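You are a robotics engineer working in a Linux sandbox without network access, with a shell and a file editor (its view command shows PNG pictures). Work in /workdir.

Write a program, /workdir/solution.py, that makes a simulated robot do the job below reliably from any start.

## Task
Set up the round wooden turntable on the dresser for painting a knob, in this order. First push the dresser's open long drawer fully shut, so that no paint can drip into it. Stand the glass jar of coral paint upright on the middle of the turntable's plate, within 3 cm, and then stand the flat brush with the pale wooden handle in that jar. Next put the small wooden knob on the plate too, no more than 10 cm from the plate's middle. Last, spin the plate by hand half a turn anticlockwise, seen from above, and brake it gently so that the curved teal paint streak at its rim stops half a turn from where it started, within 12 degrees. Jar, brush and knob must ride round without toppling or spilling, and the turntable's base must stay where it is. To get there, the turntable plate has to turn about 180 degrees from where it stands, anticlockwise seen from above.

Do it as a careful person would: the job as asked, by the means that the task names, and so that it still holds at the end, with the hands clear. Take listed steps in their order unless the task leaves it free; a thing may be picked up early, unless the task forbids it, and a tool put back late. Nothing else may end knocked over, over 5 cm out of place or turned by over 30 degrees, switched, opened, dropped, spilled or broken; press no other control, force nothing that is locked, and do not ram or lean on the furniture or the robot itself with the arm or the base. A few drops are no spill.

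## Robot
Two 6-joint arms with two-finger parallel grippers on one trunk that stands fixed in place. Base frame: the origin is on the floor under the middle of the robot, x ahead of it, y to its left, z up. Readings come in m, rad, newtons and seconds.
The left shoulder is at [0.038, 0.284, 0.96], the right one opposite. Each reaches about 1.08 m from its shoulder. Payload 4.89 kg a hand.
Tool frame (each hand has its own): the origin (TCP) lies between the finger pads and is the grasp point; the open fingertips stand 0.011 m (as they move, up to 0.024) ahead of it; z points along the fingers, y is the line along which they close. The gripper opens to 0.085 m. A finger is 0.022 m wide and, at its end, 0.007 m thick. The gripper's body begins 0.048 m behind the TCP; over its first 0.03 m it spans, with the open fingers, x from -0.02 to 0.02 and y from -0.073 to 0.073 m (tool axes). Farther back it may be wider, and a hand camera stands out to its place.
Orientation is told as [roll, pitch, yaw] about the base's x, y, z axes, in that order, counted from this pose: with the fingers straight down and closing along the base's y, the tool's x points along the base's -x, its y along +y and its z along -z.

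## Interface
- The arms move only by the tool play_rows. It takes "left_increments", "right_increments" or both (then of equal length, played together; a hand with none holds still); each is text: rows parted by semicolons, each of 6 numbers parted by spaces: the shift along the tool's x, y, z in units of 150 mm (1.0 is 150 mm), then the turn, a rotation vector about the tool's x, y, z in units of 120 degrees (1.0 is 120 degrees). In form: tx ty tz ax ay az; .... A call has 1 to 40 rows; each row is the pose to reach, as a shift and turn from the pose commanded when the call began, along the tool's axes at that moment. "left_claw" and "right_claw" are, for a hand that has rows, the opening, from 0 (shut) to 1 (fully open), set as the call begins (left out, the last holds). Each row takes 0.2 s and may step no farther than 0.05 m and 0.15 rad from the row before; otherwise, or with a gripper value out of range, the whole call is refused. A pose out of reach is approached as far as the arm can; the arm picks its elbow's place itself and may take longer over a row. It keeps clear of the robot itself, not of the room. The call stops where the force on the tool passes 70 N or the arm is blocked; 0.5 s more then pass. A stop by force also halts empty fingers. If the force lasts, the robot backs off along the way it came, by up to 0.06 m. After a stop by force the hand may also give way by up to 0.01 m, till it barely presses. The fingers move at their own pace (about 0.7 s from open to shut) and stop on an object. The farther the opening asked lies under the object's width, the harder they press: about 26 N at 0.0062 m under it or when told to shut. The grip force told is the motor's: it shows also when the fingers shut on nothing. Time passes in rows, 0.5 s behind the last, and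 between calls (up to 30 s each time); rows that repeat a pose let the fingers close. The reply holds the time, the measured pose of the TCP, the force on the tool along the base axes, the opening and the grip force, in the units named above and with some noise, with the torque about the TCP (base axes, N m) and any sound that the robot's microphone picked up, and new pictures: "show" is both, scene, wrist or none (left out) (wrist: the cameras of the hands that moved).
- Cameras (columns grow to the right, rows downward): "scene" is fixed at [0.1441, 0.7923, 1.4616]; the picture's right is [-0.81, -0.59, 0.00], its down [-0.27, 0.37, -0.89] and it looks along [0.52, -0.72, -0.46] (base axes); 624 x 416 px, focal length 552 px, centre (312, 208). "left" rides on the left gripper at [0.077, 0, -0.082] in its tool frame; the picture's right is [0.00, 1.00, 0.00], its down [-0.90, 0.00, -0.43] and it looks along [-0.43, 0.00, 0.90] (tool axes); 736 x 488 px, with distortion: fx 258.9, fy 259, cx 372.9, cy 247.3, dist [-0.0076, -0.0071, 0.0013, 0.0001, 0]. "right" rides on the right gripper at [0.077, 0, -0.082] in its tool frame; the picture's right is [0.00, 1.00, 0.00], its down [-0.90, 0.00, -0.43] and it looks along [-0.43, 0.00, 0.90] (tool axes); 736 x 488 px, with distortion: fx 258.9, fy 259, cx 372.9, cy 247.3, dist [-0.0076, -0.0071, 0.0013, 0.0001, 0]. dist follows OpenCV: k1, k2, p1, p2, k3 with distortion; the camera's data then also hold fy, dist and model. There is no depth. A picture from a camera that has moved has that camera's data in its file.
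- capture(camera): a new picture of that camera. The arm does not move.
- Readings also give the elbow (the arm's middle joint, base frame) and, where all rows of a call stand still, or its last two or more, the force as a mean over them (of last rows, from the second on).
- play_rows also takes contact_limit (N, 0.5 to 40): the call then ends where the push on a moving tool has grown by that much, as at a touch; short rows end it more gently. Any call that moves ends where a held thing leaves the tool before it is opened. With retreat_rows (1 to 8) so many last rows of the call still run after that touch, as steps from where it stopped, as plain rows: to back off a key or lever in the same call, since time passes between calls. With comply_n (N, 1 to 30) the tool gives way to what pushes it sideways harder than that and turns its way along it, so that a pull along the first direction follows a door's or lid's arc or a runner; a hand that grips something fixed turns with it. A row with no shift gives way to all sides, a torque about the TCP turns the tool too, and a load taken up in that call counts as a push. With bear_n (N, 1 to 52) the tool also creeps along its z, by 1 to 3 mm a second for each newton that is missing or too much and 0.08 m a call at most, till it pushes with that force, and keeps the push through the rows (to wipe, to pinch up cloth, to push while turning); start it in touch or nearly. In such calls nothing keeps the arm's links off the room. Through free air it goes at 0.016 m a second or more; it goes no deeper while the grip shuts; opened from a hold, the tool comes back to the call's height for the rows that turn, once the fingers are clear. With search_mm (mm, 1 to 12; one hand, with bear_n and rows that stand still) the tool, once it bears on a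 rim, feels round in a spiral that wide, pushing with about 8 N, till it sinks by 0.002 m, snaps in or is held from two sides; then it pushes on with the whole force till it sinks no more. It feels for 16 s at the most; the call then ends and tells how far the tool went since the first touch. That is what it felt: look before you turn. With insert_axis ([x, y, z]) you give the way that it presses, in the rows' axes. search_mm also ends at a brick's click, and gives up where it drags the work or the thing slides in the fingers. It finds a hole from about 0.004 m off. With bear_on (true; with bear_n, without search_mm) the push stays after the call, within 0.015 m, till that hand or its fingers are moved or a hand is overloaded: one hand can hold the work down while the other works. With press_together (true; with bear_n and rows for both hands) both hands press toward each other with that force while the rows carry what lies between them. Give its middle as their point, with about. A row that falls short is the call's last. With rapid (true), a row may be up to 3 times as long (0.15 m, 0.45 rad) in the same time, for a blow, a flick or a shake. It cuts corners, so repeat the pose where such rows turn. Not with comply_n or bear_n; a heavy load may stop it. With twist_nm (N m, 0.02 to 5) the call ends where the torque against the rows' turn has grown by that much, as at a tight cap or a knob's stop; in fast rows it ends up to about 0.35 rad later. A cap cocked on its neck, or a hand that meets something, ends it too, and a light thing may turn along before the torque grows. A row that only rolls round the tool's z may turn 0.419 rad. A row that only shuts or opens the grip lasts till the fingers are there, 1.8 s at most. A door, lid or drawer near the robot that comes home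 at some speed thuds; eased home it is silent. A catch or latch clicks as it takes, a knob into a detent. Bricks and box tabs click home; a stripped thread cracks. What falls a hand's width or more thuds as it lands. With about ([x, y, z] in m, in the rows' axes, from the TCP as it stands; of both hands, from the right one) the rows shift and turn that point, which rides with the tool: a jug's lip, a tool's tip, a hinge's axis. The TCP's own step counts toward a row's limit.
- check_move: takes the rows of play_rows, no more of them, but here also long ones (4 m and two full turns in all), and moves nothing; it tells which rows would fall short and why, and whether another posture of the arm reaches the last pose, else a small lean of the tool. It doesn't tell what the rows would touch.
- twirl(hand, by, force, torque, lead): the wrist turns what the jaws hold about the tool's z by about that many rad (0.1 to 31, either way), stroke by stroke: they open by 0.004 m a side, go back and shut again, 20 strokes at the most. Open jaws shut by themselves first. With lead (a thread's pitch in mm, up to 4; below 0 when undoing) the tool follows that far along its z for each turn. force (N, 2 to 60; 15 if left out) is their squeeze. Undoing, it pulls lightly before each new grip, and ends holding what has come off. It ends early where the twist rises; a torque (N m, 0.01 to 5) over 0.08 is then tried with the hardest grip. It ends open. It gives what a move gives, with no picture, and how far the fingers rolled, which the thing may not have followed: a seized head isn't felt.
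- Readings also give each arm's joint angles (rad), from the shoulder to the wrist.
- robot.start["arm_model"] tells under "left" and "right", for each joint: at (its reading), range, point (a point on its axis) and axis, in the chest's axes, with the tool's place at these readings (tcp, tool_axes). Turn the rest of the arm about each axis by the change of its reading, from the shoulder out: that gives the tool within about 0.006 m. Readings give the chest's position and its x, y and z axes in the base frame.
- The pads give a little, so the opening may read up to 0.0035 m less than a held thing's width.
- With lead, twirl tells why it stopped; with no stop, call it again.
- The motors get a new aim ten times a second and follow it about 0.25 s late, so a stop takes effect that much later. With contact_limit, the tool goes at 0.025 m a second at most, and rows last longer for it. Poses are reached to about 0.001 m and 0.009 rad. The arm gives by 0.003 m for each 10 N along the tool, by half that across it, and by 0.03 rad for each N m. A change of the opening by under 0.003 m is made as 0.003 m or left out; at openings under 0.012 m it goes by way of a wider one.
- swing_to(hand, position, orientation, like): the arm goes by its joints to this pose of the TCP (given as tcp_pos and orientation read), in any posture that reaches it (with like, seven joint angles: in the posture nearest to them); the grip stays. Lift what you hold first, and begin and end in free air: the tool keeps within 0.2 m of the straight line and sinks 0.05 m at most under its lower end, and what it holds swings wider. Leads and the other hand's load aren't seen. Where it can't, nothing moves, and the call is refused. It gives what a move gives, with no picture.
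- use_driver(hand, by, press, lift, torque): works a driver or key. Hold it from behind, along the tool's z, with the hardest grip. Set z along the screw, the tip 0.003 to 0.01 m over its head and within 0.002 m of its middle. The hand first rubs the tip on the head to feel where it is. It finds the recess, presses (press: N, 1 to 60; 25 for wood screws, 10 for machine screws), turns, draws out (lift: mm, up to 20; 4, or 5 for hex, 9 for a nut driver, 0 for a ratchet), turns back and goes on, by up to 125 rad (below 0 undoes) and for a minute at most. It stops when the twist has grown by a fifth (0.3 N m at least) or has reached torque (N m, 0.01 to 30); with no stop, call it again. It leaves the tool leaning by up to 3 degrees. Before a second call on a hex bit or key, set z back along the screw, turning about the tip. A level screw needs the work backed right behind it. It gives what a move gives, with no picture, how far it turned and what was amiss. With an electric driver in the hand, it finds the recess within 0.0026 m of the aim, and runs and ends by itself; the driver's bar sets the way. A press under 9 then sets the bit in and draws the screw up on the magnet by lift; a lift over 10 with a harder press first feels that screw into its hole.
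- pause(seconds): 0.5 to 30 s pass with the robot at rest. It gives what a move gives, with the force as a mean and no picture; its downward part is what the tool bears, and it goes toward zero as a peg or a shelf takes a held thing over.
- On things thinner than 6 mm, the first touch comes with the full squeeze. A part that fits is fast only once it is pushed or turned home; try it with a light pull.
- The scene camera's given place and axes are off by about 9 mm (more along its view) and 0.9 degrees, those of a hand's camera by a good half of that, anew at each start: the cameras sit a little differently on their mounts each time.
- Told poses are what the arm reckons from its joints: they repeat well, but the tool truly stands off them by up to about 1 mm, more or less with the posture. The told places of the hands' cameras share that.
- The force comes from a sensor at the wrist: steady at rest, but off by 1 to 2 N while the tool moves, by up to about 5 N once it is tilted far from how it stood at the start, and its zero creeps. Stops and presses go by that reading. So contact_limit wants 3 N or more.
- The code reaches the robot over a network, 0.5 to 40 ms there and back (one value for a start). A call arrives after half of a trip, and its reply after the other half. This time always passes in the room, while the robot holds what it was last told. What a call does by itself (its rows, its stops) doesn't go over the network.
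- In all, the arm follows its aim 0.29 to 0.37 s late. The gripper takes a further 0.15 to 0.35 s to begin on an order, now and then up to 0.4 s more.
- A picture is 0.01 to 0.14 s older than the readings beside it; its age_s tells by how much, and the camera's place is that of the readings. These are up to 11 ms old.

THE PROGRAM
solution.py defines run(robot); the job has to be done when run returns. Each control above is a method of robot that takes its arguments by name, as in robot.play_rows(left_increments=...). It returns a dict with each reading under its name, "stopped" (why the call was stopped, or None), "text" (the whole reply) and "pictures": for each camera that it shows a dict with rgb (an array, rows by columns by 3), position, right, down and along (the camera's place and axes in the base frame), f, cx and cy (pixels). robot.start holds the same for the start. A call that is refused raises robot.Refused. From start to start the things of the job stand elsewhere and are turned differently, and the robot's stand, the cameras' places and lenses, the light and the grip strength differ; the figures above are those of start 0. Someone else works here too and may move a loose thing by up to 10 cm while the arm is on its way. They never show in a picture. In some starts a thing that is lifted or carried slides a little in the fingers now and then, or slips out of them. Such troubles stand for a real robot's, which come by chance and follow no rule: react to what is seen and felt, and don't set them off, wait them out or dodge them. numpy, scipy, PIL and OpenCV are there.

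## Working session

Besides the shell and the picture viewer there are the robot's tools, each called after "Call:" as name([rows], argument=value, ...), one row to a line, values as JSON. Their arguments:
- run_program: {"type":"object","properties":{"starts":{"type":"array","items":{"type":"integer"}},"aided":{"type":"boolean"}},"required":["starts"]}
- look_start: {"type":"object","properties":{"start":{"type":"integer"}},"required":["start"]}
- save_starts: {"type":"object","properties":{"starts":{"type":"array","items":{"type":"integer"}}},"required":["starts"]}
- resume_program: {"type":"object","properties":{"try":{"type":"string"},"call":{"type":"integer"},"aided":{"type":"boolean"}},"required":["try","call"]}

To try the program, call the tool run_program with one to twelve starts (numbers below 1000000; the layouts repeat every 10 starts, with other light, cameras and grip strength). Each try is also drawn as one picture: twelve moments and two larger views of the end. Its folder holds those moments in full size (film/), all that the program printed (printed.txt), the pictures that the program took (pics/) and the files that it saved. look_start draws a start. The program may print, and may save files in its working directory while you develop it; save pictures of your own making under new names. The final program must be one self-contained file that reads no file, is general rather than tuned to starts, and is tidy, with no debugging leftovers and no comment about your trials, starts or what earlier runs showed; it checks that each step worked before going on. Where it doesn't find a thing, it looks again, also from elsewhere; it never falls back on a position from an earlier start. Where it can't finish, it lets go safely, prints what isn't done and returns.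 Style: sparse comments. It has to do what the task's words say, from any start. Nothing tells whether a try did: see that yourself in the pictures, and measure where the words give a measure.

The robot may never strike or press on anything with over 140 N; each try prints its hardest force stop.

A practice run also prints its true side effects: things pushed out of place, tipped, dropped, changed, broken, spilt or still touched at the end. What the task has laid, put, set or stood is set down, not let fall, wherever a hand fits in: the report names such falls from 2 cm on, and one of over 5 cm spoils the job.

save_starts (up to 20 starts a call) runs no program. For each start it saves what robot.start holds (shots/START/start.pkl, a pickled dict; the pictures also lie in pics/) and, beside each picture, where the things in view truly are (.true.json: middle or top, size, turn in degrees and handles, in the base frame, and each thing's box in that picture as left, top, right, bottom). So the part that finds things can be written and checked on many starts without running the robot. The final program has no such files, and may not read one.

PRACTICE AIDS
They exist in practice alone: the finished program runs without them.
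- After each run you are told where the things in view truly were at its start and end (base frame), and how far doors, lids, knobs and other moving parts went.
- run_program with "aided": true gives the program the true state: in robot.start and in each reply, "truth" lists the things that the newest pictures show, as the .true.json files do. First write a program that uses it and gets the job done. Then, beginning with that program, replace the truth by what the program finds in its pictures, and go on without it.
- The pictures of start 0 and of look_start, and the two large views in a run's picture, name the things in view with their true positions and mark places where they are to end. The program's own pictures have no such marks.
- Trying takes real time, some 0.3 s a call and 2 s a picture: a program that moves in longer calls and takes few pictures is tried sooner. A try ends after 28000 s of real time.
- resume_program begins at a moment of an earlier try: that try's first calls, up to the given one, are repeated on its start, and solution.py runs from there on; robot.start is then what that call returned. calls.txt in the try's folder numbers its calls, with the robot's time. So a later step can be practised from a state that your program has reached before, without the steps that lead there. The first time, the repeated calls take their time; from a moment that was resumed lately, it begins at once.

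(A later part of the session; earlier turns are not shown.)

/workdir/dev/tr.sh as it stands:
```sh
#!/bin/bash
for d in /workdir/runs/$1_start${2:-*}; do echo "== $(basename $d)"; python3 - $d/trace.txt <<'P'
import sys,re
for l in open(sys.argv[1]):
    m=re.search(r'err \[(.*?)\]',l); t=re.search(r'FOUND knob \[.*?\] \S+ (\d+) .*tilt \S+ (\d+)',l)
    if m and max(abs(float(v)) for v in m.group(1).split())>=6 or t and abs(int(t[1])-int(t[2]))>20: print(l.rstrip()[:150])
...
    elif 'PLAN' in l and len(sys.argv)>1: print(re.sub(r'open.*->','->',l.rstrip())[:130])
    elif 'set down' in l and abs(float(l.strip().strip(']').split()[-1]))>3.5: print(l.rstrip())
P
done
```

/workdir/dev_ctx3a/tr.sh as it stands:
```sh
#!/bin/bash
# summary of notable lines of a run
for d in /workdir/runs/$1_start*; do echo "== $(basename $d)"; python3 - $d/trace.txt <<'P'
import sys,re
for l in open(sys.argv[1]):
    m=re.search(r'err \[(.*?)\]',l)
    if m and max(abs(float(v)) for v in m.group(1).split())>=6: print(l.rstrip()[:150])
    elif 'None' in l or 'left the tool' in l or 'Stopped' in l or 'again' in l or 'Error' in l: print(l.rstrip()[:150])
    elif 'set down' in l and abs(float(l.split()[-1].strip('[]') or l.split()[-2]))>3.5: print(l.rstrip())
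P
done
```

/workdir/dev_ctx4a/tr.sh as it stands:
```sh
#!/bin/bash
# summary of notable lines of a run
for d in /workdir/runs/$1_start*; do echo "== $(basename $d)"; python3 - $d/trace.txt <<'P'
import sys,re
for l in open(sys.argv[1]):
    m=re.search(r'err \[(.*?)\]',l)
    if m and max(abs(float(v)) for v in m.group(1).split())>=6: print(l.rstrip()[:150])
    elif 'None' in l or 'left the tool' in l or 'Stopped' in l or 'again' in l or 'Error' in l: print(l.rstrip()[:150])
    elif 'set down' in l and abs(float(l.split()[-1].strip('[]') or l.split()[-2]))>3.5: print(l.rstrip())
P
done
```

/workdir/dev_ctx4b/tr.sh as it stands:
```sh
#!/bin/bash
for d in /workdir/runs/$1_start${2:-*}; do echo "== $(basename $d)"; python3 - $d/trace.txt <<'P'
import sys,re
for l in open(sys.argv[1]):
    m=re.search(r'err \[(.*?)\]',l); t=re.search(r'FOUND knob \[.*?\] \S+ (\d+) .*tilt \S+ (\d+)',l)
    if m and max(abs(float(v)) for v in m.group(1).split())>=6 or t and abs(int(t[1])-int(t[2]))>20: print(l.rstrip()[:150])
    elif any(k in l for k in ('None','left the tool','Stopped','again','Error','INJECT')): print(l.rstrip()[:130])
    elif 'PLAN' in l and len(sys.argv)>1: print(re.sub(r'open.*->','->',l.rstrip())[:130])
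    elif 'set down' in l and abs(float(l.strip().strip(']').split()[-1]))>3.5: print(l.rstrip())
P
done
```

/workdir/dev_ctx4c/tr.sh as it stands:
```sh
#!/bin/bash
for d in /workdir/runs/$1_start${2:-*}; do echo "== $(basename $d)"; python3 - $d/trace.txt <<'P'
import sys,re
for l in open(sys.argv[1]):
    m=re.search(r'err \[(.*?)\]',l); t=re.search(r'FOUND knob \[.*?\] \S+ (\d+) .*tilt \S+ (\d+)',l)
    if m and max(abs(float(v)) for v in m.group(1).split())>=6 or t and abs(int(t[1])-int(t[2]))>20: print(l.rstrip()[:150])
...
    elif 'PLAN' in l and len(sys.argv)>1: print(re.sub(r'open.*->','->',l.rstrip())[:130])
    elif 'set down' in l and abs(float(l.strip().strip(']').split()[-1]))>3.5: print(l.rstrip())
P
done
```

```bash
cd /workdir/dev; rm -rf ../dev_ctx4c; cp -r /workdir/dev /workdir/dev_ctx4c; ./tr.sh 013 0; ./tr.sh 013 9; ./tr.sh 013 "[1578]" | grep -v PLAN
```

```text
== 013_start0
  PLAN jar left cost 1.31 grip 1.07 tilt 30 yaw 3 -> tilt 30 yaw -23 [0.711 0.001 0.941] axis z 1.00 [2, 1, 2]
  INJECT drop jar 10 41 [0.9408 0.2171 0.9173]
Trying again: injected.
  PLAN jar left cost 0.46 grip 0.33 tilt 10 yaw -6 -> tilt 10 yaw -23 [0.711 0.001 0.941] axis z 1.00 [2, 1, 2]
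  NUDGE right [ 0.9668 -0.1129  0.9347] [ 0.9432 -0.1452  0.9347] [ 0.9582 -0.1735  0.9133] -28.093
  PLAN brush right cost 0.53 grip 0.04 tilt 12 yaw -2 -> tilt 47 yaw 38 [0.737 0.021 1.043] axis z 0.52 [1, 57]
  INJECT drop brush 32 71 [ 0.9089 -0.1204  1.0656]
Trying again: the brush slipped out of the fingers.
  PLAN brush left cost 3.72 grip 3.35 tilt 42 yaw -84 -> tilt 17 yaw -8 [ 0.743 -0.002  1.043] axis z 0.52 [1, 38]
  FOUND brush None ([0.907, -0.091, 0.913], -85.0, 0)
  PLAN brush left cost 3.79 grip 3.42 tilt 42 yaw -84 -> tilt 17 yaw -8 [ 0.743 -0.002  1.043] axis z 0.52 [1, 38]
  FOUND brush None ([0.907, -0.091, 0.913], -85.0, 0)
  PLAN brush left cost 3.40 grip 3.06 tilt 33 yaw -84 -> tilt 26 yaw -8 [ 0.743 -0.002  1.043] axis z 0.52 [1, 37]
  FOUND brush None ([0.907, -0.091, 0.913], -85.0, 0)
  PLAN brush left cost 3.45 grip 3.11 tilt 33 yaw -84 -> tilt 26 yaw -8 [ 0.743 -0.002  1.043] axis z 0.52 [1, 37]
  FOUND brush None ([0.907, -0.091, 0.913], -85.0, 0)
  PLAN brush left cost 3.32 grip 2.98 tilt 33 yaw -85 -> tilt 26 yaw -8 [ 0.743 -0.002  1.043] axis z 0.52 [1, 37]
  FOUND brush None ([0.907, -0.091, 0.913], -85.0, 0)
  PLAN brush left cost 3.75 grip 3.38 tilt 42 yaw -84 -> tilt 17 yaw -8 [ 0.743 -0.002  1.043] axis z 0.52 [1, 38]
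  FOUND brush None ([0.907, -0.091, 0.913], -85.0, 0)
Stopped: the brush can't be got to its place. Not done: stand the brush in the jar; put the knob on the plate; spin the plate half
== 013_start9
  PLAN jar left cost 0.47 grip 0.33 tilt 10 yaw -4 -> tilt 10 yaw -23 [0.711 0.001 0.942] axis z 1.00 [2, 1, 2]
  INJECT drop jar 10 27 [0.7864 0.1923 0.9616]
Trying again: the jar slipped out of the fingers.
  PLAN jar left cost 0.45 grip 0.33 tilt 10 yaw -7 -> tilt 10 yaw -23 [0.711 0.001 0.942] axis z 1.00 [2, 1, 2]
  NUDGE left [ 0.6382 -0.2038  0.9341] [ 0.6778 -0.2098  0.9341] [ 0.7988 -0.2301  0.9136] -8.603
  PLAN brush right cost 1.01 grip 0.51 tilt 12 yaw -4 -> tilt 47 yaw 38 [0.735 0.021 1.043] axis z 0.52 [1, 59]
  INJECT drop brush 12 70 [ 0.7993 -0.225   0.9699]
Trying again: the brush slipped out of the fingers.
  PLAN brush right cost 1.37 grip 0.81 tilt 12 yaw -18 -> tilt 47 yaw 38 [0.735 0.021 1.043] axis z 0.52 [2, 53]
  PLAN knob left cost 0.42 grip 0.00 tilt 20 yaw 14 -> tilt 20 yaw -23 [0.646 0.043 0.942] axis z 1.00 [2, 1, 2]
  INJECT drop knob 35 41 [0.645  0.1144 0.9616]
Trying again: the knob slipped out of the fingers.
  PLAN knob None
  PLAN knob None
  PLAN knob left cost 3.22 grip 1.40 tilt 45 yaw -45 -> tilt 43 yaw -150 [0.724 0.258 0.923] axis z -0.03 [2, 1, 2]
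  set down knob [0.    0.    5.679]
  PLAN knob left cost 0.99 grip 0.00 tilt 20 yaw 38 -> tilt 52 yaw -48 [0.646 0.043 0.942] axis z 1.00 [2, 1, 2]
== 013_start1
  INJECT drop jar 10 41 [0.8792 0.2052 0.917 ]
Trying again: injected.
  NUDGE right [ 0.9542 -0.1103  0.9344] [ 0.9271 -0.1397  0.9344] [ 0.8984 -0.0594  0.913 ] -83.344
  INJECT drop brush 13 30 [ 0.9159 -0.003   0.973 ]
Trying again: the brush slipped out of the fingers.
  FOUND brush [ 0.737 -0.065  1.032] 156 49 err [-6.  1. -2.] true yaw/tilt 154.0 53 pic 31
  FOUND knob None ([0.79, 0.097, 0.919], -60.0, 72)
  INJECT drop knob 63 68 [0.7286 0.2314 0.9347]
Trying again: the knob slipped out of the fingers.
  FOUND knob [0.81  0.151 0.919] 56 72 err [-4. -8.  0.] true yaw/tilt -53.0 72 pic 46
  FOUND knob None ([0.814, 0.159, 0.919], -53.0, 72)
== 013_start5
  INJECT drop jar 15 44 [0.9285 0.2111 0.916 ]
Trying again: injected.
  NUDGE right [ 1.0619 -0.208   0.9324] [ 1.0741 -0.1699  0.9324] [ 1.0036 -0.1391  0.912 ] 175.272
  INJECT drop brush 25 49 [ 0.8759 -0.2246  0.9795]
Trying again: the brush slipped out of the fingers.
  INJECT drop knob 17 27 [0.7296 0.1602 0.96  ]
Trying again: the knob slipped out of the fingers.
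== 013_start7
  INJECT drop jar 16 44 [0.8345 0.1935 0.9156]
Trying again: injected.
  NUDGE right [ 0.8299 -0.2683  0.9322] [ 0.827  -0.2284  0.9322] [ 0.8226 -0.1095  0.9116] 94.141
  INJECT drop brush 10 73 [ 0.8381 -0.1168  0.9684]
Trying again: the brush slipped out of the fingers.
  INJECT drop knob 38 47 [0.6598 0.1305 0.9596]
Trying again: the knob slipped out of the fingers.
  FOUND knob [0.605 0.086 0.954] -123 72 err [ 7. -6. -2.] true yaw/tilt -62.0 180 pic 34
  FOUND knob [0.658 0.252 0.918] 14 72 err [-16.  -2.  -1.] true yaw/tilt -78.0 72 pic 40
  FOUND knob None ([0.674, 0.254, 0.919], -78.0, 72)
== 013_start8
  INJECT drop jar 13 40 [0.686  0.2441 0.9158]
Trying again: injected.
  NUDGE right [ 0.8476 -0.2019  0.9323] [ 0.8079 -0.1971  0.9323] [ 0.6939 -0.1822  0.9118] 173.066
  INJECT drop brush 22 43 [ 0.7062 -0.1219  1.0636]
Trying again: the brush slipped out of the fingers.
  INJECT drop knob 34 38 [0.5966 0.0796 0.9598]
Trying again: the knob slipped out of the fingers.
```

```bash
cd /workdir; ls; ls dev; wc -l dev/p*.py
```

```text
dev
dev_ctx3a
dev_ctx4a
dev_ctx4b
dev_ctx4c
pics
runs
shots
solution.py
start0
build.py
e1.py
e2.py
e3.py
mont.py
p1_base.py
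p2_cam.py
p3_see.py
p4_plan.py
p5_grip.py
p6_job.py
sub.py
t1.py
t10.py
t5.py
t6.py
t7.py
t8.py
t9.py
t_cal.py
t_col.py
t_common.py
t_kin.py
t_mc.py
t_o.py
t_plan.py
t_see.py
tr.sh
x_debug.py
x_hand.py
x_inject.py
  171 dev/p1_base.py
  210 dev/p2_cam.py
  434 dev/p3_see.py
  248 dev/p4_plan.py
  133 dev/p5_grip.py
  636 dev/p6_job.py
 1832 total
```

```bash
cd /workdir/dev; cat p6_job.py
```

```text
# ---------------------------------------------------------------- the job

# Poses of the left hand for looking over the dresser: place, yaw, tilt and roll. The right one mirrors them.
SURVEY = [((0.44, 0.25, 1.24), 0, 20, 0), ((0.62, 0.20, 1.16), 20, 5, 0), ((0.70, 0.28, 1.17), 0, 15, 55),
          ((0.80, 0.22, 1.20), 0, 25, 0), ((0.58, 0.30, 1.10), -15, 50, 0)]
SECOND_SURVEY = [((0.52, 0.42, 1.22), -10, 10, 0), ((0.72, 0.40, 1.20), -30, 15, 0), ((0.74, 0.22, 1.24), 0, 15, -40),
                 ((0.40, 0.20, 1.15), 0, 5, 0)]
THINGS = ("jar", "brush", "knob")


def survey_pose(hand, place, yaw, tilt, roll):
    return tool(np.multiply(place, (1, hand.side, 1)), deg(yaw) * hand.side, deg(tilt), deg(roll) * hand.side)


class Scene:
    """What is known of the dresser and the things on it."""

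    def __init__(self):
        self.top = self.plate = self.drawer = self.marks = None
        self.places, self.clutter = {}, np.zeros((0, 4))

    def make_out(self, views, z):
        """Find the dresser, whose top lies at height z, and all on it; returns whether nothing is missing."""
        self.places, self.clutter, self.top = {}, np.zeros((0, 4)), find_top(views, z)
        self.plate = find_plate(views, self.top) if self.top else None
        if self.plate is None:
            return False
        self.drawer, self.marks = find_drawer(views, self.top), paint_marks(views, self.plate)
        found = self.locate("jar", views) and self.locate("brush", views)
        self.clutter = find_clutter(views, self.top, self.covers())
        return found and self.locate("knob", views, KNOB_ATTITUDES[:1]) and self.drawer is not None

    def covers(self, *without):
        """Point sets of the things that may hide others."""
        things = {name: apply(T, POINTS[name]) for name, T in self.places.items()}
        things["plate"] = PLATE[0][0] + self.plate
        return [points for name, points in things.items() if name not in without]

    def support(self, name, place):
        """Names of the solids on which a thing rests."""
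        if spot_under(name, place)[2] > self.plate[2] - 0.008:
            return ("plate",)
        return ("top", "plate") if name == "brush" and place[2, 3] > self.top.z + 0.014 else ("top",)

    def note(self, name, found):
        """Keep the pose at which a thing was found, or forget its place; returns whether it was found."""
        if DEBUG: compare(name, found)
        self.places.pop(name, None)
        if found is not None:
            self.places[name] = found
        return found is not None

    def fit(self, name, rough, views, attitudes=None):
        """Pose of a thing near a rough one, or None. The knob keeps its attitude unless others are given."""
        covers = self.covers(name, *self.support(name, rough))
        if name == "jar":
            return fit_jar(rough, views, self.covers(name, "brush", "plate"))
        if name == "knob":
            same = [(bearing(rough[:3, 2]), math.acos(np.clip(rough[2, 2], -1, 1)))]
            return fit_knob([spot_under(name, rough)], views, covers, attitudes or same)
        if is_standing_brush(name, rough):
            return find_brush_in_jar(views, self.places["jar"][:3, 3], covers)
        return fit_brush(rough, views, covers, self.plate)

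    def confirm(self, name, views):
        return self.note(name, self.fit(name, self.places[name], views))

    def rough_places(self, name, views):
        """Poses at which a thing seems to be, on the top or on the plate."""
        grid = self.top.grid(0.003)
        apart, on_plate = grid.distance(self.plate), self.covers(name, "plate")
        free = (self.top.inset(grid.xy) > 0.008) & (apart > PLATE_RADIUS - 0.02)
        if len(self.clutter):
            free &= cKDTree(self.clutter[:, :2]).query(grid.xy, distance_upper_bound=0.02)[0] > 0.018
        levels = [(self.top.z, free, self.covers(name))]
        if name == "brush":
            levels.append((self.top.z + PLATE_RISE / 2, np.abs(apart - PLATE_RADIUS) < BRUSH_HALF, on_plate))
        if name != "knob":
            levels.append((self.plate[2], apart < PLATE_RADIUS, on_plate))
        if name == "brush" and self.in_place("jar"):
            yield leaning_brush(self.places["jar"][:3, 3], 0, deg(30))
        spot = {"jar": spot_jar, "brush": spot_brush, "knob": spot_knob}[name]
        for rough, score in sorted((spot(views, grid, *level) for level in levels), key=lambda find: -find[1]):
            if DEBUG: print("   spot", name, rough[:3, 3], score)
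            if score > 0.4:
                yield rough
        if name == "knob":
            yield from (pose(p=spot) for spot in knob_spots_on_plate(views, self.plate, on_plate))

    def locate(self, name, views, attitudes=KNOB_ATTITUDES):
        fits = (self.fit(name, rough, views, attitudes) for rough in self.rough_places(name, views))
        return self.note(name, next((T for T in fits if T is not None), None))

    def in_place(self, name):
        T = self.places.get(name)
        if T is None or self.support(name, T) != ("plate",):
            return False
        if name == "brush":
            return is_standing_brush(name, T)
        off = np.linalg.norm(T[:2, 3] - self.plate[:2])
        return off < 0.024 if name == "jar" else off < 0.094 and T[2, 2] > 0.9

    def spun(self, T, angle):
        return pose(p=self.plate) @ pose(turn(Z, angle)) @ pose(p=-self.plate) @ T

    def spun_places(self, angle):
        return {name: self.spun(T, angle) for name, T in self.places.items()}

    def solids(self, *without, places=None):
        frame, depth, side = self.top.frame, self.top.depth, self.top.width / 2
        solids = {
            "top": box(frame, (0, -side, -0.04), (depth, side, 0)),
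            "front": box(frame, (0.012, -side, -1), (depth, side, -0.04)),
            "wall": box(frame, (depth, -3, -1), (depth + 1, 3, 2)),
            "side table": box(frame, (-0.3, -3, -1), (depth, -side - 0.01, 0.1)),
            "stand": box(np.eye(4), (-1, -0.6, 0), (0.17, 0.6, 0.8)),
            "plate": post(self.plate - Z * PLATE_THICK, PLATE_RADIUS, PLATE_THICK),
            "base": post(self.plate - Z * PLATE_RISE, 0.11, PLATE_RISE - PLATE_THICK),
        }
        if self.drawer is not None:
            solids["drawer"] = box(frame, (self.drawer[0] - 0.035, -side, -1), (0, side, self.drawer[1]))
        if len(self.clutter):
            solids["clutter"] = beads(self.clutter)
        for name, T in (places or self.places).items():
            solids[name] = post(T[:3, 3], JAR_RADIUS, JAR_HEIGHT) if name == "jar" else beads(carried(T, BALLS[name]))
        return {name: solid for name, solid in solids.items() if name not in without}

    def lies_free(self, name, place, margin):
        body = apply(place, BALLS[name][:, :3])
        return self.top.inset(body).min() > margin and all(
            solid(body).min() > margin for solid in self.solids(name, "top", "front").values())

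    def outward(self, name, place):
        """The level direction that leads a thing away from the plate's rim."""
        return heading(bearing(min(apply(place, BALLS[name][:, :3]) - self.plate, key=np.linalg.norm)))


class Job:
    def __init__(self, robot):
        readings, self.mounts = dict(robot.start), {name: np.eye(4) for name in HANDS}
        self.hands = [Hand(name, robot, readings, self.mounts) for name in HANDS]
        self.scene = Scene()
        if DEBUG: JOB.append(self)

    # ---- getting about

    def other(self, hand):
        return self.hands[hand is self.hands[0]]

    def solids(self, hand, *without, places=None, parked=True):
        """What this hand has to keep clear of; the other hand counts as parked or as where it is."""
        other = self.other(hand)
        body = other.body(other.home if parked else other.aim)
        return {**self.scene.solids(*without, places=places), "other": beads(body + (0, 0, 0, 0.025))}

    def try_travel(self, hand, goal, opening=0.085):
        if max(gap(hand.aim, goal)) < 0.003 and opening == hand.opening:
            return True
        way = Planner(hand, self.solids(hand, parked=False), max(opening, hand.opening)).route(hand.aim, goal)
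        if way is not None:
            hand.move(*way, opening=opening)
        return way is not None

    def travel(self, hand, goal, opening=0.085):
        if not self.try_travel(hand, goal, opening):
            raise Trouble(f"the {hand.name} arm finds no free way")

    def clear_for(self, hand):
        """Get the other hand out of the way."""
        other = self.other(hand)
        if not self.try_travel(other, other.home):
            self.travel(hand, hand.home)
            self.travel(other, other.home)

    # ---- looking

    def survey(self):
        """Calibrate the hand cameras and find the dresser and what is on it."""
        views = []
        for poses in (SURVEY, SECOND_SURVEY + SURVEY, SURVEY):
            for p in poses:
                move_together(self.hands, [survey_pose(h, *p) for h in self.hands])
                views += [h.look() for h in self.hands]
            move_together(self.hands, [h.home for h in self.hands])
            z = calibrate(views[-2 * len(poses):], self.mounts)
            if z and self.scene.make_out(views[-2 * len(poses):], z):
                return
        raise Trouble("the dresser with its open drawer and the things on it can't be made out")

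    def watch(self, hands, point, distances=(0.36, 0.44, 0.52), askew=lambda sight: 0):
        """A picture of point by one of the given idle hands; askew rates the direction in which it looks."""
        options = []
        for hand, swing, tilt, distance in itertools.product(hands, range(-90, 91, 15), (20, 5), distances):
            T = tool(point, hand.toward(point) + deg(swing - 25 * hand.side), deg(tilt))
            sight = T[:3, :3] @ CAMERA[:3, 2]
            cost = askew(sight) + abs(swing) / 120 + (20 - tilt) / 40 + 3 * distance
            options.append((cost, hand, shifted(T, -T[:3, :3] @ CAMERA[:3, 3] - distance * sight)))
        planners = {hand: Planner(hand, self.solids(hand, parked=False), 0.085) for hand in hands}
        for _, hand, T in sorted(options, key=lambda o: o[0]):
            if planners[hand].room(T) > 0.04 and self.try_travel(hand, T):
                break
        return hand.look()

    def inspect(self):
        """Pictures of the turntable from both sides."""
        return [self.watch([hand], self.scene.plate + Z * 0.04) for hand in self.hands]

    def tour(self):
        """Look from ever more places; yields all the pictures so far."""
        views = self.inspect()
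        yield views
        for p in SURVEY[1:4] + SECOND_SURVEY:
            views += [hand.look() for hand in self.hands if self.try_travel(hand, survey_pose(hand, *p))]
            yield views

    def examine_knob(self):
        """Tell from two close pictures whether the knob is there and how it stands or lies."""
        scene, views = self.scene, []
        head = spot_under("knob", scene.places["knob"]) + Z * 0.02
        solids = scene.solids("knob", "top", "front", "base", *scene.support("knob", scene.places["knob"])).values()

        def askew(sight):
            room = min(solid(head + np.linspace(0.025, -0.2, 16)[:, None] * sight).min() for solid in solids)
            return 2 * ramp(room, 0.025, 0) + sum(2 * ramp(unit(head - v.eye) @ sight, 0.7, 1) for v in views)

        for _ in range(2):
            views.append(self.watch(self.hands, head, (0.22, 0.28, 0.36), askew))
        return scene.note("knob", scene.fit("knob", scene.places["knob"], views, KNOB_ATTITUDES))

    def search(self, name):
        for views in self.tour():
            if self.scene.locate(name, views) and (name != "knob" or self.examine_knob()):
                return
        raise Trouble(f"the {name} is nowhere to be seen")

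    def review(self):
        """Check the turntable, and jar and brush where they have been set on it."""
        scene, views = self.scene, self.inspect()
        plate = find_plate(views, scene.top)
        if DEBUG: print("  plate", plate is not None and (plate - scene.plate) * 1000)
        if plate is not None and np.linalg.norm(plate - scene.plate) > 0.008:
            scene.plate = plate
        for name in ("jar", "brush"):
            if name in scene.places and scene.support(name, scene.places[name]) == ("plate",) and not scene.confirm(name, views):
                break

    # ---- planning how to move a thing

    def handy_brush_places(self):
        """Places on the top where the brush lies free and one of the hands can grip it with ease."""
        scene, found = self.scene, []
        planners = [Planner(hand, self.solids(hand, "brush"), 0.047) for hand in self.hands]
        spots = scene.top.grid(0.03).points(scene.top.z + BRUSH_THICK / 2).reshape(-1, 3)
        for spot, yaw in itertools.product(spots, np.radians(np.arange(0, 360, 20))):
            T = pose(turn(Z, yaw), spot)
            if scene.lies_free("brush", T, 0.023):
                room = grip_room(planners, [next(brush_grips(None, T))])
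                if room > 0.012:
                    found.append((np.dot(gap(scene.places["brush"], T), (2, 0.3)) + tightness(room), T))
        return found

    def targets(self, name):
        """Functions that list places for a gripped thing: first those of the job, then such on the top
        from which a new grip can be taken."""
        scene = self.scene
        if name == "brush":
            balanced = lambda place, grip: abs((inverse(place) @ grip.pose)[0, 3] + 0.03) < 0.035
            yield lambda hand, place, grip: brush_places(hand, scene.places["jar"][:3, 3]) if balanced(place, grip) else []
            handy = self.handy_brush_places()
            yield lambda *_: handy
            return

        def on_plate(hand):
            near = bearing(hand.arm.base - scene.plate)
            ring = [(abs(a) / 120, scene.plate + 0.078 * heading(near + deg(a))) for a in range(-120, 121, 30)]
            return ring if name == "knob" else [(0, scene.plate)]

        yield lambda hand, place, grip: round_places(name, hand, place, grip, on_plate(hand))
        free = [p for p in scene.top.grid(0.05).points(scene.top.z).reshape(-1, 3) if scene.lies_free(name, pose(p=p), 0.07)]
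        spots = [(0, p) for p in sorted(free, key=lambda p: np.linalg.norm(p - scene.plate + 0.1 * X))[:6]]
        yield lambda hand, place, grip: round_places(name, hand, place, grip, spots)
        if name == "knob":
            tilt = KNOB_TIPPED if scene.places[name][2, 2] > 0 else deg(92)
            yield lambda hand, place, grip: [(cost + 2 * (1 + T[0, 2]), T) for cost, T in
                                             round_places(name, hand, place, grip, spots, tilt)]

    def onward(self, name, place, hand, grip, targets, limit=math.inf):
        """The cheapest plan for the thing once it is gripped, or None where each costs more than limit."""
        scene, solids, held = self.scene, self.solids(hand, name), inverse(place) @ grip.pose
< truncated lines 292-332 >
...   return best

    def plan_nudge(self):
        """A hand and its path for pushing the brush to where it is easier to grip, or None."""
        scene, options = self.scene, []
        planners = [Planner(hand, self.solids(hand, "brush"), 0.047) for hand in self.hands]
        for contact, way, slide in brush_pushes(scene.places["brush"]):
            if all(scene.lies_free("brush", T, 0.01) for T in slide):
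                room = grip_room(planners, list(brush_grips(None, slide[-1]))[::4])
                options.append((0.05 * np.linalg.norm(way) - min(room, 0.02), contact, way, slide[-1]))
        fingers = [(hand, Planner(hand, self.solids(hand), 0), Planner(hand, self.solids(hand, "brush"), 0)) for hand in self.hands]
        for (_, contact, way, end), tilt, swing, (hand, coming, pushing) in itertools.product(
                sorted(options, key=lambda o: o[0]), (10, 25, 40), (*SWINGS, -110, 110), fingers):
            R = tool(contact, hand.toward(contact) + deg(swing), deg(tilt))[:3, :3]
            first = pose(R, [*(contact - 0.022 * unit(way) - tip_ahead(0) * R[:, 2])[:2], scene.top.z + 0.003 + finger_drop(R, 0)])
            last = shifted(first, way + 0.01 * unit(way))
            path = [first @ pose(p=-0.06 * Z), first, last, shifted(last @ pose(p=-0.06 * Z), -0.01 * unit(way))]
            if coming.line(path[1::-1], ("top",), 0.003) >= 0.003 and pushing.line(path[1:], ("top",), 0.003) >= 0.003:
                return hand, path, end
        return None

    # ---- moving a thing

    def nudge_brush(self):
        plan = self.plan_nudge()
        if plan is None:
            raise Trouble("the brush is out of reach")
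        hand, (over, first, last, away), _ = plan
        if DEBUG: print("  NUDGE", hand.name, first[:3, 3], last[:3, 3], _[:3, 3], math.degrees(bearing(_[:3, 0])))
        self.clear_for(hand)
        self.travel(hand, over, 0)
        del self.scene.places["brush"]
        if hand.feel(first, force=5, step=0.004):
            away = over
        else:
            hand.feel(last, force=6, step=0.004)
        hand.move(away, step=0.015)

    def recheck(self, name, plan, targets):
        """Look at the thing: the plan made to fit its place, or None where it has moved or gone."""
        before = self.scene.places[name]
        if not self.scene.confirm(name, [plan.hand.look()]):
            return None
        now = self.scene.places[name]
        shift, turned = gap(before, now)
        if shift > 0.012 or turned > 0.3:
            return None
        return self.complete(name, plan.hand, plan.grip._replace(pose=now @ inverse(before) @ plan.grip.pose), targets)

    def pick(self, name, plan, targets):
        """Grip the thing; returns the plan as corrected by looking, or None where that failed."""
        hand, far = plan.hand, approach(plan.grip)[0]
        self.clear_for(hand)
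        self.travel(hand, far, plan.grip.opening)
        plan = self.recheck(name, plan, targets)
        if plan is None:
            return None
        hand.move(approach(plan.grip)[1], step=0.025)
        plan = self.recheck(name, plan, targets)
        if plan is not None and self.close_on(name, plan):
            return plan
        hand.move(far, step=0.025)
        return None

    def close_on(self, name, plan):
        hand, grip = plan.hand, plan.grip
        near = approach(grip)[1]
        hand.move(near, step=0.02)
        touched = hand.feel(grip.pose, force=5, step=0.004)
        place = self.scene.places.pop(name)
        if not touched or gap(hand.aim, grip.pose)[0] < 0.004:
            if touched:
                hand.move(shifted(hand.aim, Z * 0.003))
            if max(0.002, grip.width - 0.007) < hand.set_fingers(0) < grip.width + 0.007:
                hand.holds, hand.grip = name, inverse(place) @ hand.aim
                return True
            hand.set_fingers(grip.opening)
        hand.move(near, step=0.015)
        return False

    def brush_has_swung(self, hand):
        """Look at the held brush from the side, and note how it now sits in the fingers."""
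        scene, expected, closing = self.scene, hand.aim @ inverse(hand.grip), unit(hand.aim[:3, 1] * (1, 1, 0))
        view = self.watch([self.other(hand)], apply(expected, 0.03 * X), askew=lambda sight: 2 - 3 * abs(sight @ closing))
        self.clear_for(hand)
        seen = find_brush_in_hand(hand.aim, hand.grip, [view], hand.covers() + scene.covers("plate"))
        if DEBUG: compare("brush", seen)
        if seen is None or gap(*(T @ pose(p=BRUSH_HALF * X) for T in (seen, expected)))[0] < 0.01:
            return False
        hand.grip = inverse(seen) @ hand.aim
        return True

    def lower(self, plan):
        """Bring the held thing down till it touches; back up again where that comes too early."""
        hand = plan.hand
        at, (over, *down) = plan.place @ hand.grip, [T @ hand.grip for T in descent(hand.holds, plan.place)]
        hand.move(over, step=0.02)
        if not hand.feel(*down, step=0.005):
            hand.feel(shifted(at, -Z * 0.02))
        if DEBUG: print("  set down", hand.holds, (hand.aim[:3, 3] - at[:3, 3]) * 1000)
        if hand.aim[2, 3] - at[2, 3] > 0.04:
            hand.move(over, step=0.01)
            return False
        return True

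    def put(self, plan, targets):
        """Carry the held thing to its place, set it down by touch and let go."""
        hand, name = plan.hand, plan.hand.holds
        for _ in range(4):
            for leg in plan.legs:
                hand.move(*leg, step=0.018, ease=True)
            if not (is_standing_brush(name, plan.place) and self.brush_has_swung(hand)) and self.lower(plan):
                self.scene.places[name], hand.holds = plan.place, None
                hand.set_fingers(plan.grip.opening)
                hand.move(*plan.away, step=0.02, ease=True)
                return
            plan = self.onward(name, hand.aim @ inverse(hand.grip), hand, plan.grip._replace(pose=hand.aim), targets)
            if DEBUG: describe(name, plan)
            if plan is None:
                break
        raise Trouble(f"the {name} doesn't go to its place")

    def let_go(self, hand):
        """Lower what the hand may still hold until it rests on something, open the fingers and lift them off."""
        name, hand.holds, width = hand.holds, None, float(hand.read("opening"))
        if name is None:
            return
        if width > 0.002:
            hand.feel(shifted(hand.aim, Z * (self.scene.top.z - hand.aim[2, 3])), step=0.005)
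        hand.set_fingers(min(width + 0.022, 0.085))
        hand.move(shifted(hand.aim, Z * 0.05), step=0.015)

    def fetch(self, name):
        """One attempt at getting a thing to its place, or nearer to that."""
        for targets in self.targets(name):
            plan = self.plan(name, targets)
            if DEBUG: describe(name, plan)
            if plan is not None:
                break
        else:
            if name == "brush":
                return self.nudge_brush()
            raise Trouble(f"the {name} is out of reach")
        plan = self.pick(name, plan, targets)
        if plan is not None:
            self.put(plan, targets)
            if name == "knob":
                self.examine_knob()
            if "plate" in self.scene.support(name, plan.place):
                self.review()

    def arrange(self, *names):
        """Get these things to their places, in this order."""
        for _ in range(16):
            missing = [name for name in THINGS if name not in self.scene.places]
            astray = [name for name in names if not self.scene.in_place(name)]
            if missing:
                self.search(missing[0])
            elif not astray:
                return
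            else:
                try:
                    self.fetch(astray[0])
                except Trouble as trouble:
                    print(f"Trying again: {trouble}.")
                    self.scene.places.pop(astray[0], None)
                    for hand in self.hands:
                        self.let_go(hand)
        raise Trouble(f"the {(astray or missing)[0]} can't be got to its place")

    # ---- the drawer

    def at_drawer(self, x, y, yaw, first_tilt):
        """Tool pose with the shut fingertips at x and y in the top's frame, level with the drawer's front."""
        front, height = self.scene.drawer
        tilt = np.interp(x, (front - 0.04, 0), (first_tilt, deg(38)))
        return self.scene.top.frame @ tool((x, y, height - 0.05), yaw, tilt) @ pose(p=(0, 0, -tip_ahead(0)))

    def plan_push(self):
        options = []
        for hand, y, yaw, tilt in itertools.product(self.hands, (0.02, 0.08), (0, 25), (38, 30, 22, 16)):
            way = (y * hand.side, -deg(yaw) * hand.side, deg(tilt))
            before = self.at_drawer(self.scene.drawer[0] - 0.07, *way)
            path = [shifted(before, Z * 0.45), before, *(self.at_drawer(x, *way) for x in (-0.07, -0.035, 0, 0.02))]
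            room = Planner(hand, self.solids(hand, "drawer"), 0).line(path, ("front",))
            options.append((tightness(room - 0.005) + y + yaw / 100 + (38 - tilt) / 50, hand, way, path[0], before))
        best = min(options, key=lambda o: o[0])
        if DEBUG: print("  drawer", self.scene.drawer, best[0], best[1].name, best[2])
        if best[0] == math.inf:
            raise Trouble("the drawer is out of reach")
        return best[1:]

    def push_drawer(self):
        """Push the drawer in, the last part in small steps; returns whether it came up against its stop."""
        hand, way, above, before = self.plan_push()
        tip = lambda x: self.at_drawer(x, *way)
        reached = lambda: apply(inverse(self.scene.top.frame) @ hand.tcp, [0, 0, tip_ahead(0)])[0]
        self.travel(hand, above, 0)
        hand.move(before)
        stopped = hand.play([tip(x) for x in np.arange(0.004, self.scene.drawer[0] - 0.07, -0.007)[::-1]])
        lag, home = 0.004 - reached(), False
        for x in np.arange(0.007, 0.07, 0.003):
            if stopped or home:
                break
            stopped = hand.play([tip(x)])
            home = x - reached() > lag + 0.004
        home = home and reached() > -0.003
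        if DEBUG: print("  drawer pushed", reached(), lag, hand.read("contact_force"))
        hand.move(tip(min(reached(), 0) - 0.03), before, step=0.02)
        hand.move(above, opening=0.085)
        return home

    def shut_drawer(self):
        for _ in range(3):
            if self.push_drawer() and find_drawer([hand.look() for hand in self.hands], self.scene.top) is None:
                self.scene.drawer = None
                return
        raise Trouble("the drawer doesn't shut")

    # ---- the spin

    def stroke(self, angle):
        """Lead the plate round by a fingertip that rides on it, easing in and out."""
        scene, angles, options = self.scene, np.linspace(0, angle, int(abs(angle) / 0.25) + 2), []
        for hand in self.hands:
            planners = [Planner(hand, self.solids(hand, places=scene.spun_places(a)), 0) for a in angles]
            for swing, tilt in itertools.product(range(-90, 91, 15), (10, 20)):
                a = bearing(hand.arm.base - scene.plate) - angle / 2 + deg(swing)
                T = tool(scene.plate + 0.125 * heading(a), a + math.pi, deg(tilt)) @ pose(p=(0, 0, -tip_ahead(0)))
                room = min(p.room(scene.spun(T, b), ("plate",)) for p, b in zip(planners, angles))
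                options.append((tightness(room - 0.005) + abs(swing) / 150 + tilt / 50, hand, T))
        cost, hand, T = min(options, key=lambda o: o[0])
        if DEBUG: print("  stroke", math.degrees(angle), cost, hand.name, T[:3, 3])
        if cost == math.inf:
            if abs(angle) < deg(30):
                raise Trouble("no finger can reach the plate")
            return self.stroke(angle / 2)
        self.clear_for(hand)
        self.travel(hand, shifted(T @ pose(p=(0, 0, -0.05)), Z * 0.02), 0)
        hand.move(shifted(T, Z * 0.014), step=0.02)
        if not hand.feel(shifted(T, -Z * 0.008)):
            raise Trouble("the finger doesn't meet the plate")
        start = hand.aim
        hand.play([start] * 3, bear_n=6)
        s = np.linspace(0, 1, int(np.clip(abs(angle) * 16, 6, 38)) + 1)[1:]
        hand.play([scene.spun(start, angle * v) for v in [*(s * s * (3 - 2 * s)), 1, 1]], bear_n=6)
        scene.places = scene.spun_places(angle)
        hand.move(shifted(hand.aim, Z * 0.015), step=0.005)
        hand.move(shifted(hand.aim @ pose(p=(0, 0, -0.05)), Z * 0.01), step=0.02)
        return angle

    def angle_turned(self):
        """How far the paint streak has gone round since the start."""
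        scene = self.scene
        for views in self.tour():
            turned = turned_since(scene.marks, paint_marks(views, scene.plate, scene.covers("plate")))
            if turned is not None:
                return wrap(turned - deg(120)) + deg(120)
        raise Trouble("the paint streak can't be made out")

    def spin_plate(self):
        turned = self.angle_turned()
        for _ in range(6):
            expected = turned + self.stroke(math.pi - turned)
            turned = self.angle_turned()
            if DEBUG: print("  turned", math.degrees(turned))
            self.scene.places = self.scene.spun_places(turned - expected)
            if abs(turned - math.pi) < deg(5):
                return
        raise Trouble("the streak doesn't stop half a turn on")

    def check_load(self):
        self.examine_knob()
        self.review()
        for name in THINGS:
            if not self.scene.in_place(name):
                self.search(name)
            if not self.scene.in_place(name):
                raise Trouble(f"the {name} hasn't kept its place")

    def withdraw(self, refused):
        """Set down whatever is still held and take both hands away."""
        for hand in self.hands * 2 if self.scene.plate is not None else []:
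            with contextlib.suppress(Trouble, refused):
                self.let_go(hand)
                self.travel(hand, hand.home)


def run(robot):
    job = Job(robot)
    steps = [("look over the dresser", job.survey),
             ("shut the drawer", job.shut_drawer),
             ("stand the jar on the plate", lambda: job.arrange("jar")),
             ("stand the brush in the jar", lambda: job.arrange("jar", "brush")),
             ("put the knob on the plate", lambda: job.arrange("jar", "brush", "knob")),
             ("spin the plate half a turn", job.spin_plate),
             ("see that jar, brush and knob still stand", job.check_load)]
    try:
        while steps:
            steps[0][1]()
            print("Done:", steps.pop(0)[0])
    except (Trouble, robot.Refused) as trouble:
        if DEBUG: import traceback; traceback.print_exc(file=_out)
        print(f"Stopped: {trouble}. Not done: {'; '.join(name for name, _ in steps)}.")
    job.withdraw(robot.Refused)
```

```bash
cd /workdir/dev; sed -n 286,336p p6_job.py; cat x_inject.py; cat tr.sh
```

```text
            yield lambda hand, place, grip: [(cost + 2 * (1 + T[0, 2]), T) for cost, T in
                                             round_places(name, hand, place, grip, spots, tilt)]

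    def onward(self, name, place, hand, grip, targets, limit=math.inf):
        """The cheapest plan for the thing once it is gripped, or None where each costs more than limit."""
        scene, solids, held = self.scene, self.solids(hand, name), inverse(place) @ grip.pose
        empty = Planner(hand, solids, grip.opening)
        loaded = Planner(hand, solids, grip.width, carried(inverse(held), BALLS[name]))
        options, first, under = [], hand.arm.solve(grip.pose, hand.arm.rest), scene.support(name, place)
        for extra, goal in targets(hand, place, grip):
            last = hand.reach(goal @ held) if grip.cost + extra < limit else None
            if last is not None:
                room = empty.room(goal @ held, scene.support(name, goal), last)
                options.append((grip.cost + extra + tightness(room) + 0.15 * np.abs(last - first).max(), goal))
        for cost, goal in sorted((o for o in options if o[0] < limit), key=lambda o: o[0])[:8]:
            at, down = goal @ held, [T @ held for T in descent(name, goal)]
            if is_standing_brush(name, goal):
                legs, away = None, [at @ pose(p=(0, 0, -0.05)), shifted(at @ pose(p=(0, 0, -0.1)), Z * 0.03)]
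            else:
                legs = next((p for p in level_paths(grip.pose, at) if loaded.clears(sum(p, []), under)), None)
                away = approach(grip._replace(pose=at))[1::-1]
            if legs is None and name != "jar":
                ups = lifts(grip.pose, scene.outward(name, place))
                lift = next((p for p in ups if loaded.clears([grip.pose, *p], under, 0)), None)
                way = lift and loaded.route(lift[-1], down[0])
                legs = way and [lift, way]
            if legs and empty.line([*down, at, *away], scene.support(name, goal), 0.002) >= 0.002:
                return Plan(cost, hand, grip, goal, legs, away)
        return None

    def complete(self, name, hand, grip, targets, limit=math.inf):
        """The cheapest plan that begins with this grip and costs less than limit, or None."""
        place = self.scene.places[name]
        empty, under = Planner(hand, self.solids(hand, name), grip.opening), self.scene.support(name, place)
        cost = grip.cost + tightness(empty.room(grip.pose, under))
        if cost >= limit or empty.line(approach(grip), under, 0.002) < 0.002:
            return None
        return self.onward(name, place, hand, grip._replace(cost=cost), targets, limit)

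    def plan(self, name, targets):
        grips = [(hand, grip) for hand in self.hands for grip in GRIPS[name](hand, self.scene.places[name])]
        best = None
        for hand, grip in sorted(grips, key=lambda g: g[1].cost):
            limit = best.cost - 0.1 if best else math.inf
            if grip.cost < limit and hand.reach(grip.pose) is not None:
                best = self.complete(name, hand, grip, targets, limit) or best
        return best

    def plan_nudge(self):
        """A hand and its path for pushing the brush to where it is easier to grip, or None."""
        scene, options = self.scene, []

# ---- dev only: injected faults
DROP, MOVE, NUDGE = {"brush": 1, "knob": 1, "jar": 1}, False, 1
RNG = []
_run2 = run
def run(robot):
    RNG.append(np.random.default_rng(int(np.asarray(robot.start["pictures"]["scene"]["rgb"], np.int64).sum())))
    _run2(robot)
_put = Job.put
def put(self, plan, targets):
    hand, name = plan.hand, plan.hand.holds
    if DROP.get(name):
        DROP[name] -= 1
        rows = []
        for leg in plan.legs:
            rows += resample([rows[-1] if rows else hand.aim, *leg], 0.018, 0.063, True)
        k = int(len(rows) * RNG[0].uniform(*{"jar": (0.1, 0.45), "brush": (0.1, 0.6), "knob": (0.5, 1)}[name]))
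        hand.play(rows[:k])
        print("  INJECT drop", name, k, len(rows), (hand.aim @ inverse(hand.grip))[:3, 3])
        hand.holds = None
        hand.play((rows[k:] + [rows[-1]] * 3)[:3], plan.grip.opening)
        hand.holds = name
        hand.set_fingers(0)
        hand.holds = None
        raise Slipped("injected")
    _put(self, plan, targets)
Job.put = put
_shut = Job.shut_drawer
def shut_drawer(self):
    if MOVE:
        for name in THINGS:
            for _ in range(50):
                T = shifted(self.scene.places[name], RNG[0].uniform(0.02, 0.1) * heading(RNG[0].uniform(0, 7)))
                if self.scene.lies_free(name, T, 0.02) and RNG[0].random() < 0.02:
                    print("  INJECT move", name, T[:3, 3] - self.scene.places[name][:3, 3])
                    self.scene.places[name] = T
                    break
    self.scene.drawer = None if SKIP_DRAWER else self.scene.drawer
    _shut(self) if not SKIP_DRAWER else None
SKIP_DRAWER = False
Job.shut_drawer = shut_drawer
_targets = Job.targets
def targets(self, name):
    global NUDGE
    if name == "brush" and NUDGE:
        NUDGE -= 1
        return []
    return _targets(self, name)
Job.targets = targets
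#!/bin/bash
for d in /workdir/runs/$1_start${2:-*}; do echo "== $(basename $d)"; python3 - $d/trace.txt <<'P'
import sys,re
for l in open(sys.argv[1]):
    m=re.search(r'err \[(.*?)\]',l); t=re.search(r'FOUND knob \[.*?\] \S+ (\d+) .*tilt \S+ (\d+)',l)
    if m and max(abs(float(v)) for v in m.group(1).split())>=6 or t and abs(int(t[1])-int(t[2]))>20: print(l.rstrip()[:150])
    elif any(k in l for k in ('None','left the tool','Stopped','again','Error','INJECT','NUDGE')): print(l.rstrip()[:130])
    elif 'PLAN' in l and len(sys.argv)>1: print(re.sub(r'open.*->','->',l.rstrip())[:130])
    elif 'set down' in l and abs(float(l.strip().strip(']').split()[-1]))>3.5: print(l.rstrip())
P
done
```

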